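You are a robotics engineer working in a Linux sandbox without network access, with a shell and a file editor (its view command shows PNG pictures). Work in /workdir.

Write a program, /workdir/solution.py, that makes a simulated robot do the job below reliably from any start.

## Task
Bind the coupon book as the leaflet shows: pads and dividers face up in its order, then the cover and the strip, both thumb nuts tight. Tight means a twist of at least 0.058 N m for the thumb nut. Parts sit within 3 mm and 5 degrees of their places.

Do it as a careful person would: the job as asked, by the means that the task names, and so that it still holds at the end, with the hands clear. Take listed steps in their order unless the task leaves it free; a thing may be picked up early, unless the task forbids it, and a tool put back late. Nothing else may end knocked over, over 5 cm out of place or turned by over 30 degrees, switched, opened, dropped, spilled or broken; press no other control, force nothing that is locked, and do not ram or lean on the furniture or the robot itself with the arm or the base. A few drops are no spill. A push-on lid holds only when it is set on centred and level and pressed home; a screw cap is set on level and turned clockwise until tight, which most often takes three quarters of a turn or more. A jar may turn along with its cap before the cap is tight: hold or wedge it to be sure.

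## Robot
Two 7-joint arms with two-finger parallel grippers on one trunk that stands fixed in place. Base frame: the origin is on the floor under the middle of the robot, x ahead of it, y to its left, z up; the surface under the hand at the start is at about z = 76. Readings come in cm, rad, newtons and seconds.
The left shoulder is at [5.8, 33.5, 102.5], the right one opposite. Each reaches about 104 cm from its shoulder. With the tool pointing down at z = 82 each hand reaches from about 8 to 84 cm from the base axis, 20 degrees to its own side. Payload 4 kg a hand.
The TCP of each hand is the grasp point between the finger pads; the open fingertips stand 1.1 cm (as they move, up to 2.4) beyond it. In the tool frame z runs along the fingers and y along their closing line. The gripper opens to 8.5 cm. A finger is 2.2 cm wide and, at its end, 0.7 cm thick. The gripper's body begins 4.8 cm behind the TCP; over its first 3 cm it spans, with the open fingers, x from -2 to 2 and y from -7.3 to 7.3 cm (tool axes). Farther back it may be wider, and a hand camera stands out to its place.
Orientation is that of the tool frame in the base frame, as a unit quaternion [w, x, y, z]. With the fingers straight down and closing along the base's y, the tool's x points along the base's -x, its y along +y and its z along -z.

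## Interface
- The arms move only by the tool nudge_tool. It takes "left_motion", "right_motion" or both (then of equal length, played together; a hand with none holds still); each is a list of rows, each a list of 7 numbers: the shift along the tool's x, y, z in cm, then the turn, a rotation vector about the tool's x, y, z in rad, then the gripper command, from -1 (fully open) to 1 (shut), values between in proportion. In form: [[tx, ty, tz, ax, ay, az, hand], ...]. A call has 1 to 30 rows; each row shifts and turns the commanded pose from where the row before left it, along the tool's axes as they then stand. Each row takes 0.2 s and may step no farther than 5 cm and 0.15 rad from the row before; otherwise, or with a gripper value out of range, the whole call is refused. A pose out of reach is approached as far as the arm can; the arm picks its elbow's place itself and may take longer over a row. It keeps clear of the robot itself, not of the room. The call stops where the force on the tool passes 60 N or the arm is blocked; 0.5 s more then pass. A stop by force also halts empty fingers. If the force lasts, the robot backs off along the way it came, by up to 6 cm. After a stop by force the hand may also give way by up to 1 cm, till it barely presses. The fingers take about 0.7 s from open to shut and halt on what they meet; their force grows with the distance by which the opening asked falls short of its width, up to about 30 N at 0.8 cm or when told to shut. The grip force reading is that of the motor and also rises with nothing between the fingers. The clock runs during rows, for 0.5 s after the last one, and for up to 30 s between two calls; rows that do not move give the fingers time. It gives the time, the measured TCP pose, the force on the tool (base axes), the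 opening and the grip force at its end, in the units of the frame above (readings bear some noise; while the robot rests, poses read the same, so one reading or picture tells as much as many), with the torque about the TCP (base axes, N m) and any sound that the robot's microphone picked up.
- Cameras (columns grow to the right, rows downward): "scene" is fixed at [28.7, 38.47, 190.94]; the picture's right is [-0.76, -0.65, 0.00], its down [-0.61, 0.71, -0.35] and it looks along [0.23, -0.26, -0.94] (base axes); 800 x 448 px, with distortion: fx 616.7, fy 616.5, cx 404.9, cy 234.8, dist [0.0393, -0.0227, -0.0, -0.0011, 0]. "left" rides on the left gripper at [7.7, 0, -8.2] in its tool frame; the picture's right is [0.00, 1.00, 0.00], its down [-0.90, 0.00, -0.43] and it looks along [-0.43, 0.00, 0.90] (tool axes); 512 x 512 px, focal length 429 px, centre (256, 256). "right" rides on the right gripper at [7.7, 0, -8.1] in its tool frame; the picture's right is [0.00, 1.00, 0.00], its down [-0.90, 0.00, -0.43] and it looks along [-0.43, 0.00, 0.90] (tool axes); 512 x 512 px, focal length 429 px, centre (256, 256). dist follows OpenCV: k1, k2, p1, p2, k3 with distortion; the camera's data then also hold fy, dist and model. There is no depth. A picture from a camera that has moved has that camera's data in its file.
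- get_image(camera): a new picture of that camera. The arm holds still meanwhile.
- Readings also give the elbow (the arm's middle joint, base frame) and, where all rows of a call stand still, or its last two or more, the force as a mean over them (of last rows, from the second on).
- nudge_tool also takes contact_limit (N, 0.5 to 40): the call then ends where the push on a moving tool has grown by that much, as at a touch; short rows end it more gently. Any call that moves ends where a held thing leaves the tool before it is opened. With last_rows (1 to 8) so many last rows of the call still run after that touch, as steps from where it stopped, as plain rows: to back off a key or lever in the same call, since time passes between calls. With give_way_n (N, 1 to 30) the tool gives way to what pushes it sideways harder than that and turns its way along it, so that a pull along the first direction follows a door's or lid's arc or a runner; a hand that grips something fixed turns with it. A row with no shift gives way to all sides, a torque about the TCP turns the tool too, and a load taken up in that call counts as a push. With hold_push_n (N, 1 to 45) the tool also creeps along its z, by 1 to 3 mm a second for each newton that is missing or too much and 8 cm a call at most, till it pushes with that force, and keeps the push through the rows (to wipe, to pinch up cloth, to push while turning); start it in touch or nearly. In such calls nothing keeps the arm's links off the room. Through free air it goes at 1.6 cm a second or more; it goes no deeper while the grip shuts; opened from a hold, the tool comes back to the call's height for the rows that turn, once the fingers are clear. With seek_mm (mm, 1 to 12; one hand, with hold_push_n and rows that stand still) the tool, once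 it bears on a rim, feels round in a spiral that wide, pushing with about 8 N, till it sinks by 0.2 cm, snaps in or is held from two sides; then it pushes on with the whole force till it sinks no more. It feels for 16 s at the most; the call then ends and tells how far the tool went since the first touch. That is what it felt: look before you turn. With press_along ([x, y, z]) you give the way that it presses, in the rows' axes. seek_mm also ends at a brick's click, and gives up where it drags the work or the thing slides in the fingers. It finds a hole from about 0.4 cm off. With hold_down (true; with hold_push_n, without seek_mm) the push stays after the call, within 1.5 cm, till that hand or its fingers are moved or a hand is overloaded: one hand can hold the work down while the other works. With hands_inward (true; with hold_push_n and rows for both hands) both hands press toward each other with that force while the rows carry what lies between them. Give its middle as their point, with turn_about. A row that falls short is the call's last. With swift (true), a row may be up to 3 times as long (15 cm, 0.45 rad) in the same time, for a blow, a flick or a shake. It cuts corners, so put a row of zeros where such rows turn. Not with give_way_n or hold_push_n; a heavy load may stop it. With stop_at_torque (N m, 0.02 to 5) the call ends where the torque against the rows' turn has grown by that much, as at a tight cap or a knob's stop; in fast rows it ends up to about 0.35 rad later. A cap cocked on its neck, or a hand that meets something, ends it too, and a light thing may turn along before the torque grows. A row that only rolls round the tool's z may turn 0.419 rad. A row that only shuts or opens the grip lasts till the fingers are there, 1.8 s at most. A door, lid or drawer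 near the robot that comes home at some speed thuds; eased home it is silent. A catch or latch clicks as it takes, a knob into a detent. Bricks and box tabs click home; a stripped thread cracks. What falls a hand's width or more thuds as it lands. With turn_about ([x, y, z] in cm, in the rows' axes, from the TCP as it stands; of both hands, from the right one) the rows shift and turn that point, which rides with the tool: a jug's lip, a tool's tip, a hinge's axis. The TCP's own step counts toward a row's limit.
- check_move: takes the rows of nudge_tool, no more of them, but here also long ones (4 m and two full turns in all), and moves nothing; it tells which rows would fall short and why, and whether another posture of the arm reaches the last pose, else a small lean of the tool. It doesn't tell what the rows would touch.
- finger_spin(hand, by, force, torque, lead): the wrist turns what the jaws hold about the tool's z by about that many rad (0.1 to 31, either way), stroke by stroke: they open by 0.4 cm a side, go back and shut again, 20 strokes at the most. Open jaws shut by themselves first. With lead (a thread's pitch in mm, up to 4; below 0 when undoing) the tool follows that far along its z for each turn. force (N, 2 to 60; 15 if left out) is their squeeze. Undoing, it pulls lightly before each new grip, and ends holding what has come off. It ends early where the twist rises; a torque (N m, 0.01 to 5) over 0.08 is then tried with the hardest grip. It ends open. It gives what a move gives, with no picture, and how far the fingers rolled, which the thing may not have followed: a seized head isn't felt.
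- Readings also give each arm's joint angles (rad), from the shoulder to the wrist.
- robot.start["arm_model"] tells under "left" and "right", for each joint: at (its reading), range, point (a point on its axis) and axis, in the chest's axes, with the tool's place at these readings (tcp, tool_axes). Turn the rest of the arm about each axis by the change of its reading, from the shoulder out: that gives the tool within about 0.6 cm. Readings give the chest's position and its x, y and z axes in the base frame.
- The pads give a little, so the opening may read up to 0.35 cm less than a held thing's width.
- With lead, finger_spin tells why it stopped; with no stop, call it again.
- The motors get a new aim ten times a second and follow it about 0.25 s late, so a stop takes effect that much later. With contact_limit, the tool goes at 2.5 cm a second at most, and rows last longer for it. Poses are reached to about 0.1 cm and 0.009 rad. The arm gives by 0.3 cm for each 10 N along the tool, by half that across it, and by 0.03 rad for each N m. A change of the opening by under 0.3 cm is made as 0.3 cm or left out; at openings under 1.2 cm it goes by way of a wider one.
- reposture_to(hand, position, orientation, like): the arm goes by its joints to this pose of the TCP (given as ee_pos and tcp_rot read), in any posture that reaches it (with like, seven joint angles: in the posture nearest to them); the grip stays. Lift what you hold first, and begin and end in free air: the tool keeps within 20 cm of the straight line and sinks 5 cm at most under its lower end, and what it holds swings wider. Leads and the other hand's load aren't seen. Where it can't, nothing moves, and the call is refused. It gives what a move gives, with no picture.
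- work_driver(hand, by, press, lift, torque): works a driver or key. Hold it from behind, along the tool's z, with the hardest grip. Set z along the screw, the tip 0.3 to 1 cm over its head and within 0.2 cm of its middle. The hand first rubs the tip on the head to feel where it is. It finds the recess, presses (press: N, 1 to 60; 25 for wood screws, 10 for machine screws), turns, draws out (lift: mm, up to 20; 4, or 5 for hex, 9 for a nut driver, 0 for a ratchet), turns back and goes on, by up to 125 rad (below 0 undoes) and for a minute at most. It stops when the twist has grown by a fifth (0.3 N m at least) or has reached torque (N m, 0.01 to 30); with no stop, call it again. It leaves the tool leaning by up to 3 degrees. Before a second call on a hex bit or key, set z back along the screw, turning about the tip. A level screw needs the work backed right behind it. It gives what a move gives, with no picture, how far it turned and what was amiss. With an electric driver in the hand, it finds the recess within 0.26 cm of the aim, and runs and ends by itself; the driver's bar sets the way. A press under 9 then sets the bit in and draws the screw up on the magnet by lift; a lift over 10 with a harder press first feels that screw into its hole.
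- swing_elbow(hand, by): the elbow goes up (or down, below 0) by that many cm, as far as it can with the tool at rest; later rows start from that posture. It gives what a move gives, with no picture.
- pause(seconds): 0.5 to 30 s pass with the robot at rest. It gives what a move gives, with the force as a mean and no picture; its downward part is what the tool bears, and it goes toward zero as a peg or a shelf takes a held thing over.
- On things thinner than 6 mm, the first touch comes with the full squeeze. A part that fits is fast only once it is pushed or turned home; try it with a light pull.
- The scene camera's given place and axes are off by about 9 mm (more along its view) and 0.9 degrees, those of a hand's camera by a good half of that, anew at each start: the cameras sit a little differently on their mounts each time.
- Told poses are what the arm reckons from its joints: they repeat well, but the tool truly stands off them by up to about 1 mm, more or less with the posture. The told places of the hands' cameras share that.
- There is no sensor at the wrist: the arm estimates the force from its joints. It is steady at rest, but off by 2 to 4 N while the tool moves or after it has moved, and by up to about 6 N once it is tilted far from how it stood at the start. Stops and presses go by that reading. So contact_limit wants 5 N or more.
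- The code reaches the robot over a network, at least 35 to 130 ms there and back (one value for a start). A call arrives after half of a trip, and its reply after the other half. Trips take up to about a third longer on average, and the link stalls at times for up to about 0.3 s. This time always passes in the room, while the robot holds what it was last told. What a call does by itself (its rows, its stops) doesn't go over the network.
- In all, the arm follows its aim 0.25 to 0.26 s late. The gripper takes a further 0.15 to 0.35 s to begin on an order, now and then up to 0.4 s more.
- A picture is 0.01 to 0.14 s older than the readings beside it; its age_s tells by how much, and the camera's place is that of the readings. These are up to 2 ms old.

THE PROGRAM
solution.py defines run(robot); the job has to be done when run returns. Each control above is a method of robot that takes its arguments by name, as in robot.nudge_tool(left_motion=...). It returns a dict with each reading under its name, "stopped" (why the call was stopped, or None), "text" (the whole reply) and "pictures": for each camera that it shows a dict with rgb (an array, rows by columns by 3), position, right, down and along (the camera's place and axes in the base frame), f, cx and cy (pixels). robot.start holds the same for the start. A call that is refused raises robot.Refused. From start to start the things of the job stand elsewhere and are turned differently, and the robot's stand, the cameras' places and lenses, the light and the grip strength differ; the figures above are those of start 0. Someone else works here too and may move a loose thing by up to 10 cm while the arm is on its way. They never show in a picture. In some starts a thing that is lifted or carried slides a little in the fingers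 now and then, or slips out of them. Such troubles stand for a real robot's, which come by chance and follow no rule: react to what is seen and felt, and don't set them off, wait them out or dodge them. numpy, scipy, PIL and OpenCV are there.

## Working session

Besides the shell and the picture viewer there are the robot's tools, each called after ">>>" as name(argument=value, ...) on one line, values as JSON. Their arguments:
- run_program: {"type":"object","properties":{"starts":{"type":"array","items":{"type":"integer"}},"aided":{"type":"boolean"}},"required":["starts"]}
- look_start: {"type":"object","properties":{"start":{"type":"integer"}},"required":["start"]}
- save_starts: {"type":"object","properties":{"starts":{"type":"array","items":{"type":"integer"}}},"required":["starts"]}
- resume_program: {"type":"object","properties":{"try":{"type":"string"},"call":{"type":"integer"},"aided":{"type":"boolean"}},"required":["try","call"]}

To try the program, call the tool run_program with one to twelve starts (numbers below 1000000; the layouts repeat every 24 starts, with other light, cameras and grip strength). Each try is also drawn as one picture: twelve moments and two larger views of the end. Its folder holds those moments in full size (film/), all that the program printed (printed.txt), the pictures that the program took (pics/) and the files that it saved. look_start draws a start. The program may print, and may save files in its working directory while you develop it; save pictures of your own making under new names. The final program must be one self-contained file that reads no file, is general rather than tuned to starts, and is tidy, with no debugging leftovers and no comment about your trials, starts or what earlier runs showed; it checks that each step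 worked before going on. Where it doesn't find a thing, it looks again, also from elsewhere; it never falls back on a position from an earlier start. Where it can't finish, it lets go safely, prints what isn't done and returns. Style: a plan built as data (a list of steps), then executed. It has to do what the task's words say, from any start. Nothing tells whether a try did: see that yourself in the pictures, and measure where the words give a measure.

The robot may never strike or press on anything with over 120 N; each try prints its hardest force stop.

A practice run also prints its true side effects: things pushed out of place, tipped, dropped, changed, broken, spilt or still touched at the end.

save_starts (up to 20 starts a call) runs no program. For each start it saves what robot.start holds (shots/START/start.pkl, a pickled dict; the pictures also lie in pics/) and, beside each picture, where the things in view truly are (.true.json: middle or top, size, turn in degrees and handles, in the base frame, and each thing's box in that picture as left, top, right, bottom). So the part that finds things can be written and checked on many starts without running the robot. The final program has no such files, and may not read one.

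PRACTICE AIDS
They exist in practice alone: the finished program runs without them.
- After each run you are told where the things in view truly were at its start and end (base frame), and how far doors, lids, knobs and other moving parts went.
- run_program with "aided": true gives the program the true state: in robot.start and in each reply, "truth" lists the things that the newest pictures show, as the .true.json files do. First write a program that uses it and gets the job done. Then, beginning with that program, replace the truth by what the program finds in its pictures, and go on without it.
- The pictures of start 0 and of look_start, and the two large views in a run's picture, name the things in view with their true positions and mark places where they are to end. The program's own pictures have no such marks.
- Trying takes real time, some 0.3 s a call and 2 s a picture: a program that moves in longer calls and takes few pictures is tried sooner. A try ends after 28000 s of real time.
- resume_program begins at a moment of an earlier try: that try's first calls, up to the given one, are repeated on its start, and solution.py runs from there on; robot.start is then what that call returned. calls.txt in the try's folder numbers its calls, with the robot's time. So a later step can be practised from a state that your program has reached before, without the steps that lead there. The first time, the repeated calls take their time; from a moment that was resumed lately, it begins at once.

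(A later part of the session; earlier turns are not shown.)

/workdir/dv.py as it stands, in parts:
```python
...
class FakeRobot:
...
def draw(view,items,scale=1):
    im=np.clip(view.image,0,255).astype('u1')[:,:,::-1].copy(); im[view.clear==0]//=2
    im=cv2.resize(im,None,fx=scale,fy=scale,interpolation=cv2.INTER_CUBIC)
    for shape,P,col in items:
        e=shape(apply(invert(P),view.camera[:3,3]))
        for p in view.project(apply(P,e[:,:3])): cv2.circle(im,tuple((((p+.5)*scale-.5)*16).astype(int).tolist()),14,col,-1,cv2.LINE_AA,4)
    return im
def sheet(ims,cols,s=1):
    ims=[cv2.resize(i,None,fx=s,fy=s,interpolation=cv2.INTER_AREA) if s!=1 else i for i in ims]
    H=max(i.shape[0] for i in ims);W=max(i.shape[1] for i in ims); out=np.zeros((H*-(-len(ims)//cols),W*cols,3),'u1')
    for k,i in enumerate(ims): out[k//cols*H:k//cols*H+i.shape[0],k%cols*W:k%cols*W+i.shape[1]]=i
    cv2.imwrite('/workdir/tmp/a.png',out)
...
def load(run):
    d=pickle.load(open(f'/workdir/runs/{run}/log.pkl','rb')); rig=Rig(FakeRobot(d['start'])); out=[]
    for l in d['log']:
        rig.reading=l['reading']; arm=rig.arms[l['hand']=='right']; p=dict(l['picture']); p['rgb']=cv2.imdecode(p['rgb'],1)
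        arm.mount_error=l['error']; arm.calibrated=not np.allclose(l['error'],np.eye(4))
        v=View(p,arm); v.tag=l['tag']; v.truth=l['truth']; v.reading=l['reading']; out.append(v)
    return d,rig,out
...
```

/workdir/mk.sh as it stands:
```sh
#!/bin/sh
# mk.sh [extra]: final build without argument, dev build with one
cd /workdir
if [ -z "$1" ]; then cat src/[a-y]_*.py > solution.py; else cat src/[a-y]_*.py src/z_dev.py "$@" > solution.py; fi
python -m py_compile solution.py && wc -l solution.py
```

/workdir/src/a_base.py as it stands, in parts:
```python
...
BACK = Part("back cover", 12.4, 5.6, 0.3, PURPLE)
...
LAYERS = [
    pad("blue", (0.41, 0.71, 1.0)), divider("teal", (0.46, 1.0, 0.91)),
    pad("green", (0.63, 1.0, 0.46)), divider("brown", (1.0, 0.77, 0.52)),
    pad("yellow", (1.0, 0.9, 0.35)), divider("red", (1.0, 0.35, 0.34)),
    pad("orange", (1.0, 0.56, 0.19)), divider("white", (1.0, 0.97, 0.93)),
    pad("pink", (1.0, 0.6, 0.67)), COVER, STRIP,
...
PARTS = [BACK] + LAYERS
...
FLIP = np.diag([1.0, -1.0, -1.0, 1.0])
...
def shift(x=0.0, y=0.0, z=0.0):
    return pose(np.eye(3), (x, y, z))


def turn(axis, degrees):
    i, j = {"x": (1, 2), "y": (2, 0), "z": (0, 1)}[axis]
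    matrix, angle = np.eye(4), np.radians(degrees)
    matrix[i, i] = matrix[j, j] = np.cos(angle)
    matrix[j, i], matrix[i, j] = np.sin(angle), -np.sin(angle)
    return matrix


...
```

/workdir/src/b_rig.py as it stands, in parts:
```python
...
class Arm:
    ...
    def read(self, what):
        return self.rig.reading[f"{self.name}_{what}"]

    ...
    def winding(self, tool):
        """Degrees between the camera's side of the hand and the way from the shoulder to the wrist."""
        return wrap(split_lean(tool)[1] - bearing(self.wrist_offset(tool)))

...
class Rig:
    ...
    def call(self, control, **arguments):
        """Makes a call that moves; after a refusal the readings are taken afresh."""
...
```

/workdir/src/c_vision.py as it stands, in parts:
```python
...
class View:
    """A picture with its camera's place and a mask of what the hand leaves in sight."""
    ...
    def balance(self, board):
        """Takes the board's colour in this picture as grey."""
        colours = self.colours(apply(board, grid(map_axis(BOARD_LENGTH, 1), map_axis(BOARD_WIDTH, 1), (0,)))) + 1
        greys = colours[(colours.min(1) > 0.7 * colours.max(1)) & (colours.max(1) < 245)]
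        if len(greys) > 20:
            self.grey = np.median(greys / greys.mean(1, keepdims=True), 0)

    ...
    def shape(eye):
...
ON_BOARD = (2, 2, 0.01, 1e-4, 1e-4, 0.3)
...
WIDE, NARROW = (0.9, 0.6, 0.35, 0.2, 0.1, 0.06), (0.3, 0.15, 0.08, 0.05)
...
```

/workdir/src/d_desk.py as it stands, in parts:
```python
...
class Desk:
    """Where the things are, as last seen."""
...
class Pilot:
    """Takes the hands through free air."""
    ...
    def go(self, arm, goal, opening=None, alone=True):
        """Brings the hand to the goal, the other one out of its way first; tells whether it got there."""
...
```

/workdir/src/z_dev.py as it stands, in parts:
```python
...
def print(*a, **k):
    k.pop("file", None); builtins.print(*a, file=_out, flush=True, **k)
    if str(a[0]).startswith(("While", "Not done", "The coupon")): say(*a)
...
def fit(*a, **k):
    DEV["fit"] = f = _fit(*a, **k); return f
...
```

```bash
cd /workdir; echo "# 9"; sed -n '/== laying the brown/,/== laying the yellow/p' runs/025_start9/dev.txt | grep -v -E "glances|in hand|pic" | cut -c1-170 | head -48; echo "# 0"; sed -n '/== laying the front/,/== laying the bind/p' runs/025_start0/dev.txt | tail -14 | cut -c1-190; grep -h "book True" runs/025_start*/dev.txt | awk '{print $4}' | sort -n | awk '{a[NR]=$1} END {print a[1],a[int(NR*.05)],a[int(NR*.2)],a[int(NR*.5)],NR}'; grep -c "book False" runs/025_start*/dev.txt
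```

```text
# 9
== laying the brown divider on the posts t 180.7
   grasp left x0.0 s180 t0 r-5 o0.69
   spot ('0.83 sight 1.00', array([ 0.04,  0.01, -0.  ]), 'discord 0.17', ' vs truth [ 0.02 -0.03 -0.01] yaw 179.9 tilt 0.2/0')
   grip 4.50 5.36 36.5 [1.2, 0.5, 0.7]
      change [ 0.01  0.03 -0.02] [ 0.05 -0.28 -0.14]  vs truth [-0.03 -0.04 -0.07] yaw 179.4 tilt 0.1/0
   book True support 0.93 sight 0.75 moved [-0.01  0.  ] -0.10  vs truth [ 0.    0.05 -0.  ] yaw 0.2 tilt 0.0/0
   call nudge_tool left 11 [44.87 35.87 83.66] F [2.8, -1.0, -0.4] w 5.36 36.6 q [ 0.2  0.6  0.4  1.9 -0.3  0.8 -1.2] t 208.8 stopped in row 8 (left hand): the force on t
      change [-0.  0.  0.] [-0.02  0.06 -0.  ]  vs truth [-0.03 -0.05  0.04] yaw 179.4 tilt 0.2/0
   book True support 0.91 sight 0.74 moved [-0.01 -0.01] 0.02  vs truth [-0.01  0.05 -0.  ] yaw 0.2 tilt 0.0/0
   call nudge_tool left 12 [44.85 35.9  83.68] F [1.2, -0.3, 1.3] w 5.36 36.4 q [ 0.2  0.6  0.4  1.9 -0.3  0.8 -1.2] t 215.9 stopped in row 8 (left hand): the force on th
      change [ 0.02 -0.   -0.  ] [0.01 0.07 0.  ]  vs truth [-0.08  0.04 -0.04] yaw 179.4 tilt 0.1/0
   book True support 0.91 sight 0.74 moved [ 0.01 -0.01] -0.02  vs truth [ 0.    0.04 -0.01] yaw 0.2 tilt 0.0/0
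   call nudge_tool left 12 [44.92 35.9  83.67] F [0.9, 0.1, 1.6] w 5.36 36.3 q [ 0.2  0.6  0.4  1.9 -0.3  0.8 -1.2] t 223.2 stopped in row 8 (left hand): the force on the
      change [-0.02  0.    0.  ] [ 0.08 -0.1   0.03]  vs truth [-0.03 -0.03  0.01] yaw 179.6 tilt 0.1/0
   book True support 0.92 sight 0.74 moved [-0.01  0.02] -0.00  vs truth [-0.01  0.06 -0.01] yaw 0.2 tilt 0.0/0
   call nudge_tool left 12 [44.69 35.88 83.65] F [2.7, 0.2, -0.1] w 5.36 35.9 q [ 0.2  0.6  0.4  1.9 -0.3  0.8 -1.2] t 230.6 stopped in row 8 (left hand): the force on th
      change [-0. -0.  0.] [-0.02  0.04 -0.02]  vs truth [ 0.03 -0.01  0.03] yaw 179.4 tilt 0.3/0
   book True support 0.95 sight 0.74 moved [-0.02 -0.  ] 0.07  vs truth [-0.03  0.06 -0.01] yaw 0.3 tilt 0.0/0
   call nudge_tool left 11 [44.84 35.8  83.67] F [1.0, 0.6, 0.4] w 5.36 35.8 q [ 0.2  0.6  0.4  1.9 -0.3  0.8 -1.2] t 237.7 stopped in row 7 (left hand): the force on the
      change [0. 0. 0.] [ 0.06 -0.06  0.01]  vs truth [-0.04 -0.03  0.08] yaw 179.5 tilt 0.3/0
   book True support 0.92 sight 0.74 moved [0.01 0.03] -0.00  vs truth [-0.02  0.08 -0.01] yaw 0.3 tilt 0.0/0
   call nudge_tool left 12 [44.8  36.   83.68] F [0.2, -1.2, 1.2] w 5.36 35.6 q [ 0.2  0.6  0.4  1.9 -0.3  0.8 -1.2] t 244.7 stopped in row 7 (left hand): the force on th
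      change [ 0. -0. -0.] [-0.03  0.03 -0.02]  vs truth [-0.02 -0.08  0.03] yaw 179.9 tilt 0.3/0
   book True support 0.94 sight 0.74 moved [-0.02  0.01] 0.05  vs truth [-0.04 -0.01 -0.01] yaw 0.3 tilt 0.0/0
   call nudge_tool left 11 [44.83 35.97 83.68] F [1.7, -0.3, 1.2] w 5.36 36.0 q [ 0.2  0.6  0.4  1.9 -0.3  0.8 -1.2] t 251.7 stopped in row 7 (left hand): the force on th
While laying the brown divider on the posts: the brown divider won't go on the posts.
   recognise brown divider True (array([48.41,  1.44, 77.47]), ' vs truth [0.06 0.01 0.07] yaw -0.5 tilt 1.0/0')
   grasp left x0.0 s0 t0 r5 o0.71
   spot ('0.96 sight 1.00', array([-0.05,  0.02, -0.08]), 'discord 0.08', ' vs truth [ 0.01  0.03 -0.01] yaw -0.6 tilt 0.8/0')
   grip 4.50 5.36 37.0 [0.5, -0.1, -0.4]
      change [ 0.03 -0.03 -0.03] [-0.95  0.37  0.18]  vs truth [0.03 0.02 0.02] yaw 0.4 tilt 0.9/1
   book True support 0.89 sight 0.68 moved [ 0.01 -0.01] 0.00  vs truth [-0.03 -0.01 -0.01] yaw 0.3 tilt 0.0/0
      change [-0.01 -0.    0.01] [ 0.21 -0.09 -0.02]  vs truth [-0.03 -0.03  0.02] yaw 0.0 tilt 0.4/0
   seated True [ 0.08 -0.01  0.07] [0.09 0.41 0.17] support 0.94 sight 1.00  vs truth [ 0.05 -0.02  0.12] yaw -0.5 tilt 0.4/0
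   book True support 0.90 sight 1.00 moved [-0.01  0.01] -0.04  vs truth [-0.04 -0.   -0.  ] yaw 0.3 tilt 0.0/0
   real 542 s
== laying the yellow pad on the posts t 311.5
# 0
   [pic 54 inspect t322.7]
   seated False [-0.03  0.04 -0.31] [ 0.88 -2.57  0.3 ] support 1.00 sight 1.00  vs truth [-0.02  0.06 -0.22] yaw 0.6 tilt 2.7/0
While laying the front cover on the posts: the front cover doesn't show on top of the stack.
   [pic 55 glances t324.4]
   [pic 56 glances t328.1]
   recognise front cover True (array([64.25,  1.07, 80.58]), ' vs truth [-0.02  0.06  0.18] yaw 0.5 tilt 3.2/0')
   seated False [-0.03  0.04  0.09] [3.19 0.11 0.16] support 0.32 sight 1.00  vs truth [-0.02  0.06  0.18] yaw 0.5 tilt 3.2/0
While laying the front cover on the posts: the front cover can neither be taken nor slid free.
   [pic 57 glances t350.1]
   [pic 58 glances t353.7]
   recognise front cover True (array([64.28,  1.09, 80.56]), ' vs truth [-0.05  0.07  0.16] yaw 0.5 tilt 2.9/0')
   seated True [-0.06  0.05  0.07] [ 2.87 -0.17  0.24] support 0.31 sight 1.00  vs truth [-0.05  0.07  0.16] yaw 0.5 tilt 2.9/0
   real 206 s
== laying the binding strip on the posts t 353.7
0.63 0.69 0.80 0.92 143
runs/025_start0/dev.txt:1
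runs/025_start14/dev.txt:1
runs/025_start2/dev.txt:1
runs/025_start4/dev.txt:1
runs/025_start6/dev.txt:1
runs/025_start9/dev.txt:1
```

```bash
cd /workdir; cat > tmp/x_roll.py <<'E'
def run(robot):
    rig = Rig(robot); desk = Desk(); pilot = Pilot(rig, desk); arm = rig.arms[0]
    T = shift(46, 45, 95) @ turn("z", 20 + 120) @ FLIP
    pilot.go(arm, T, 3.1, alone=False)
    def nd(tag, rows, **k):
        t = rig.reading["time_s"]; ok = rig.call("nudge_tool", left_motion=rows, **k)
        print(tag, ok, "dt %.2f" % (rig.reading["time_s"] - t), "wind %.0f" % arm.winding(arm.tool), arm.read("ee_pos"), np.round(arm.read("joint angles"), 2), arm.read("width"), arm.read("moment"), rig.reading["stopped"])
    o, s = 1 - 2 * 3.1 / 8.52, 1 - 2 * 1.5 / 8.52
    R = lambda a, g, n: [[0, 0, 0, 0, 0, a, g]] * n
    nd("still", R(0, o, 1)); nd("fwd", R(.418, o, 10)); nd("back", R(-.418, o, 10))
    nd("swift.84", R(.836, o, 5), swift=True); nd("swift-.6", R(-.597, o, 7), swift=True)
    nd("shut", R(0, s, 1)); nd("open", R(0, o, 1))
    nd("cycle", R(0, s, 1) + R(.418, s, 10) + R(0, o, 1) + R(-.418, o, 10))
    nd("cycle", R(0, s, 1) + R(.418, s, 13) + R(0, o, 1) + R(-.418, o, 13))
    for k in range(4):
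        nd("small", R(.03, o, 1))
        print([robot.pause(seconds=.5)["left_moment"][2] for _ in range(8)], [robot.pause(seconds=3)["left_moment"][2] for _ in range(4)])
    print([robot.nudge_tool(left_motion=R(.03, o, 1) + R(0, o, 4))["left_moment"][2] for _ in range(16)])
    print([robot.nudge_tool(left_motion=R(.03, o, 1))["left_moment"][2] for _ in range(16)])
    print(robot.pause(seconds=1)["text"][:900])
E
./mk.sh tmp/x_roll.py
```

```text
1996 solution.py
```

>>> run_program(starts=[14])

```text
start 14: the program ran to its end; ended at 166 s after 98 calls; force stops 0; side effects: none; picture: runs/026_start14/film.png
truly, at the start (base frame, cm): blue coupon pad middle [40.0, 23.0, 77.7], turned -90.0 degrees; teal tab divider middle [40.0, 58.4, 77.5], turned -90.0 degrees; green coupon pad middle [48.7, 75.5, 77.7], turned -90.0 degrees; brown tab divider middle [48.7, 5.9, 77.5], turned -90.0 degrees; yellow coupon pad middle [40.0, 6.5, 77.7], turned -90.0 degrees; red tab divider middle [31.3, 74.9, 77.5], turned -90.0 degrees; orange coupon pad middle [31.3, 59.0, 77.7], turned -90.0 degrees; white tab divider middle [48.7, 22.4, 77.5], turned -90.0 degrees; pink coupon pad middle [40.0, 75.5, 77.7], turned -90.0 degrees; floral front cover middle [31.3, 23.0, 77.5], turned -90.0 degrees; binding strip middle [48.7, 59.0, 77.5], turned -90.0 degrees; thumb nut middle [34.7, 40.9, 77.2], turned 139.0 degrees; thumb nut middle [46.1, 50.9, 77.2], turned 54.0 degrees; book leaflet middle [62.6, 40.9, 89.3], turned -90.0 degrees; back cover middle [44.5, 41.0, 79.3], turned -90.0 degrees; box lid middle [62.0, 4.0, 85.7], turned -90.0 degrees
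truly, at the end (base frame, cm): blue coupon pad middle [40.0, 23.0, 77.7], turned -90.0 degrees; teal tab divider middle [40.0, 58.4, 77.5], turned -90.0 degrees; green coupon pad middle [48.7, 75.5, 77.7], turned -90.0 degrees; brown tab divider middle [48.7, 5.9, 77.5], turned -90.0 degrees; yellow coupon pad middle [40.0, 6.5, 77.7], turned -90.0 degrees; red tab divider middle [31.3, 74.9, 77.5], turned -90.0 degrees; orange coupon pad middle [31.3, 59.0, 77.7], turned -90.0 degrees; white tab divider middle [48.7, 22.4, 77.5], turned -90.0 degrees; pink coupon pad middle [40.0, 75.5, 77.7], turned -90.0 degrees; floral front cover middle [31.3, 23.0, 77.5], turned -90.0 degrees; binding strip middle [48.7, 59.0, 77.5], turned -90.0 degrees; thumb nut middle [34.7, 40.9, 77.2], turned 139.0 degrees; thumb nut middle [46.1, 50.9, 77.2], turned 54.0 degrees; back cover middle [44.5, 41.0, 79.3], turned -90.0 degrees; book leaflet middle [62.6, 40.9, 89.3], turned -90.0 degrees; grey work board middle [39.5, 41.0, 76.7], turned -90.0 degrees
```

```bash
cd /workdir; cut -c1-220 runs/026_start14/dev.txt | head -50
```

```text
still True dt 0.70 wind 124 [45.93, 45.02, 95.02] [ 0.04  0.37  0.46  1.76 -0.18  1.06 -1.96] 3.12 [0.36, 0.13, 0.04] None
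fwd True dt 3.90 wind -116 [45.98, 45.11, 95.05] [-1.09  0.92 -1.56  1.72  0.93  1.48  1.15] 3.12 [0.07, -0.05, 0.0] None
back True dt 3.40 wind 124 [46.07, 45.0, 95.07] [ 0.58  0.74  1.48  1.78 -0.76  1.35 -1.38] 3.12 [0.06, -0.01, 0.29] None
   REFUSED nudge_tool row 1 steps farther than a row can; nothing moved
swift.84 False dt 1.20 wind 124 [46.03, 44.97, 94.99] [ 0.57  0.74  1.47  1.78 -0.75  1.35 -1.38] 3.12 [0.1, 0.04, 0.16] None
   REFUSED nudge_tool row 1 steps farther than a row can; nothing moved
swift-.6 False dt 1.10 wind 124 [46.03, 44.97, 94.99] [ 0.57  0.74  1.47  1.78 -0.75  1.35 -1.38] 3.12 [0.1, 0.04, 0.16] None
shut True dt 1.20 wind 124 [46.03, 44.97, 94.99] [ 0.57  0.74  1.47  1.78 -0.75  1.35 -1.38] 1.53 [0.11, 0.05, 0.17] None
open True dt 1.20 wind 124 [46.03, 44.97, 94.99] [ 0.57  0.74  1.47  1.78 -0.75  1.35 -1.38] 3.12 [0.12, 0.04, 0.17] None
cycle True dt 7.70 wind 124 [46.02, 44.94, 95.06] [ 0.57  0.74  1.47  1.77 -0.75  1.36 -1.38] 3.12 [-0.16, -0.11, 0.05] None
cycle True dt 9.80 wind 124 [45.98, 44.98, 94.97] [ 0.58  0.96  1.73  1.78 -0.94  1.58 -1.19] 3.12 [0.32, -0.2, 0.26] None
small True dt 0.80 wind 122 [45.97, 45.02, 94.97] [ 0.58  0.95  1.73  1.78 -0.94  1.57 -1.16] 3.12 [0.24, -0.33, 0.12] None
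[0.14, 0.11, 0.14, 0.13, 0.14, 0.11, 0.12, 0.13] [0.12, 0.12, 0.12, 0.13]
small True dt 23.70 wind 121 [45.98, 45.02, 94.97] [ 0.57  0.95  1.71  1.77 -0.93  1.57 -1.14] 3.12 [0.14, -0.06, 0.07] None
[0.09, 0.09, 0.07, 0.08, 0.08, 0.08, 0.08, 0.07] [0.07, 0.08, 0.08, 0.07]
small True dt 23.70 wind 119 [45.98, 45.02, 94.98] [ 0.57  0.94  1.71  1.77 -0.92  1.57 -1.12] 3.12 [0.03, -0.09, -0.05] None
[-0.06, -0.06, -0.05, -0.06, -0.07, -0.06, -0.06, -0.07] [-0.05, -0.06, -0.06, -0.05]
small True dt 23.60 wind 117 [45.98, 45.02, 94.97] [ 0.57  0.94  1.7   1.77 -0.92  1.56 -1.09] 3.12 [0.22, -0.13, -0.1] None
[-0.06, -0.06, -0.09, -0.08, -0.07, -0.08, -0.08, -0.08] [-0.07, -0.08, -0.09, -0.08]
[-0.02, -0.02, 0.1, 0.06, 0.24, 0.09, 0.29, 0.16, 0.03, 0.07, 0.15, 0.17, 0.06, 0.21, 0.0, -0.02]
[0.12, -0.06, 0.11, 0.18, 0.03, -0.13, 0.07, 0.01, 0.11, 0.09, 0.14, 0.16, -0.01, -0.11, 0.0, 0.18]
time_s: 166.0
left_ee_pos: [46.0, 44.98, 95.0]
left_tcp_rot: [-0.001, 0.775, 0.631, -0.001]
left_wrist_force: [-1.0, 0.7, -0.5]
left_mean force: [-1.02, 0.69, -0.51]
left_moment: [-0.1, 0.15, 0.17]
left_width: 3.12
left_grip_force: 0.0
left_joint angles: [0.574, 0.768, 1.508, 1.775, -0.78, 1.381, -0.274]
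left_elbow: [31.5, 17.81, 132.3]
right_ee_pos: [37.63, 0.97, 106.09]
right_tcp_rot: [0.0, 0.0, 1.0, 0.0]
right_wrist_force: [0.3, 0.8, 0.1]
right_mean force: [0.32, 0.71, 0.11]
right_moment: [-0.07, -0.09, 0.04]
right_width: 8.52
right_grip_force: 0.0
right_joint angles: [0.822, 0.372, 0.005, 1.347, -0.002, 1.422, 2.325]
right_elbow: [16.81, -22.21, 141.69]
chest position: [-0.01, 0.0, 102.48]
chest axes: [[1.0, 0.0, 0.0], [0.0, 1.0, 0.0], [0.0, 0.0, 1.0]]
```

```bash
cd /workdir; cat > tmp/t_book.py <<'E'
exec(open('/workdir/dv.py').read())
def state(d,i,desk=None):
    S=pickle.loads(d['log'][i]['state']); desk=Desk(); P={p.name:p for p in PARTS}
    desk.board,desk.rails,desk.nuts,desk.nuts_on=S['board'],S['rails'],S['nuts'],S['nuts_on']; desk.stacked=LAYERS[:S['stacked']]; desk.places={P[n]:v for n,v in S['places'].items()}; return desk,S
def load1(run,idx=None):
    d=pickle.load(open(f'/workdir/runs/{run}/log.pkl','rb')); rig=Rig(FakeRobot(d['start']))
    def get(i):
        l=d['log'][i]; rig.reading=l['reading']; arm=rig.arms[l['hand']=='right']; p=dict(l['picture']); p['rgb']=cv2.imdecode(p['rgb'],1)
        arm.mount_error=l['error']; arm.calibrated=not np.allclose(l['error'],np.eye(4))
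        v=View(p,arm); v.tag=l['tag']; v.truth=l['truth']; desk,S=state(d,i)
        if desk.board is not None: v.balance(desk.board)
        return v,desk,S
    return d,rig,get
if __name__=='__main__':
    ims=[]
    for run,i in (('025_start2',61),('025_start14',76),('025_start0',71),('025_start6',66),('025_start4',35),('025_start14',75)):
        d,rig,get=load1(run); v,desk,S=get(i); f=fit(desk.shape(BACK),desk.book,[v],ON_BOARD,NARROW); print(f.support)
        ims.append(draw(v,[(desk.shape(BACK),f.pose,(0,255,0))]))
    sheet(ims,3)
E
python tmp/t_book.py
```

```text
0.5388722811117992
0.483930309845218
0.5701735790516878
0.41926801327156704
0.25848391864362125
0.6191337744831812
```

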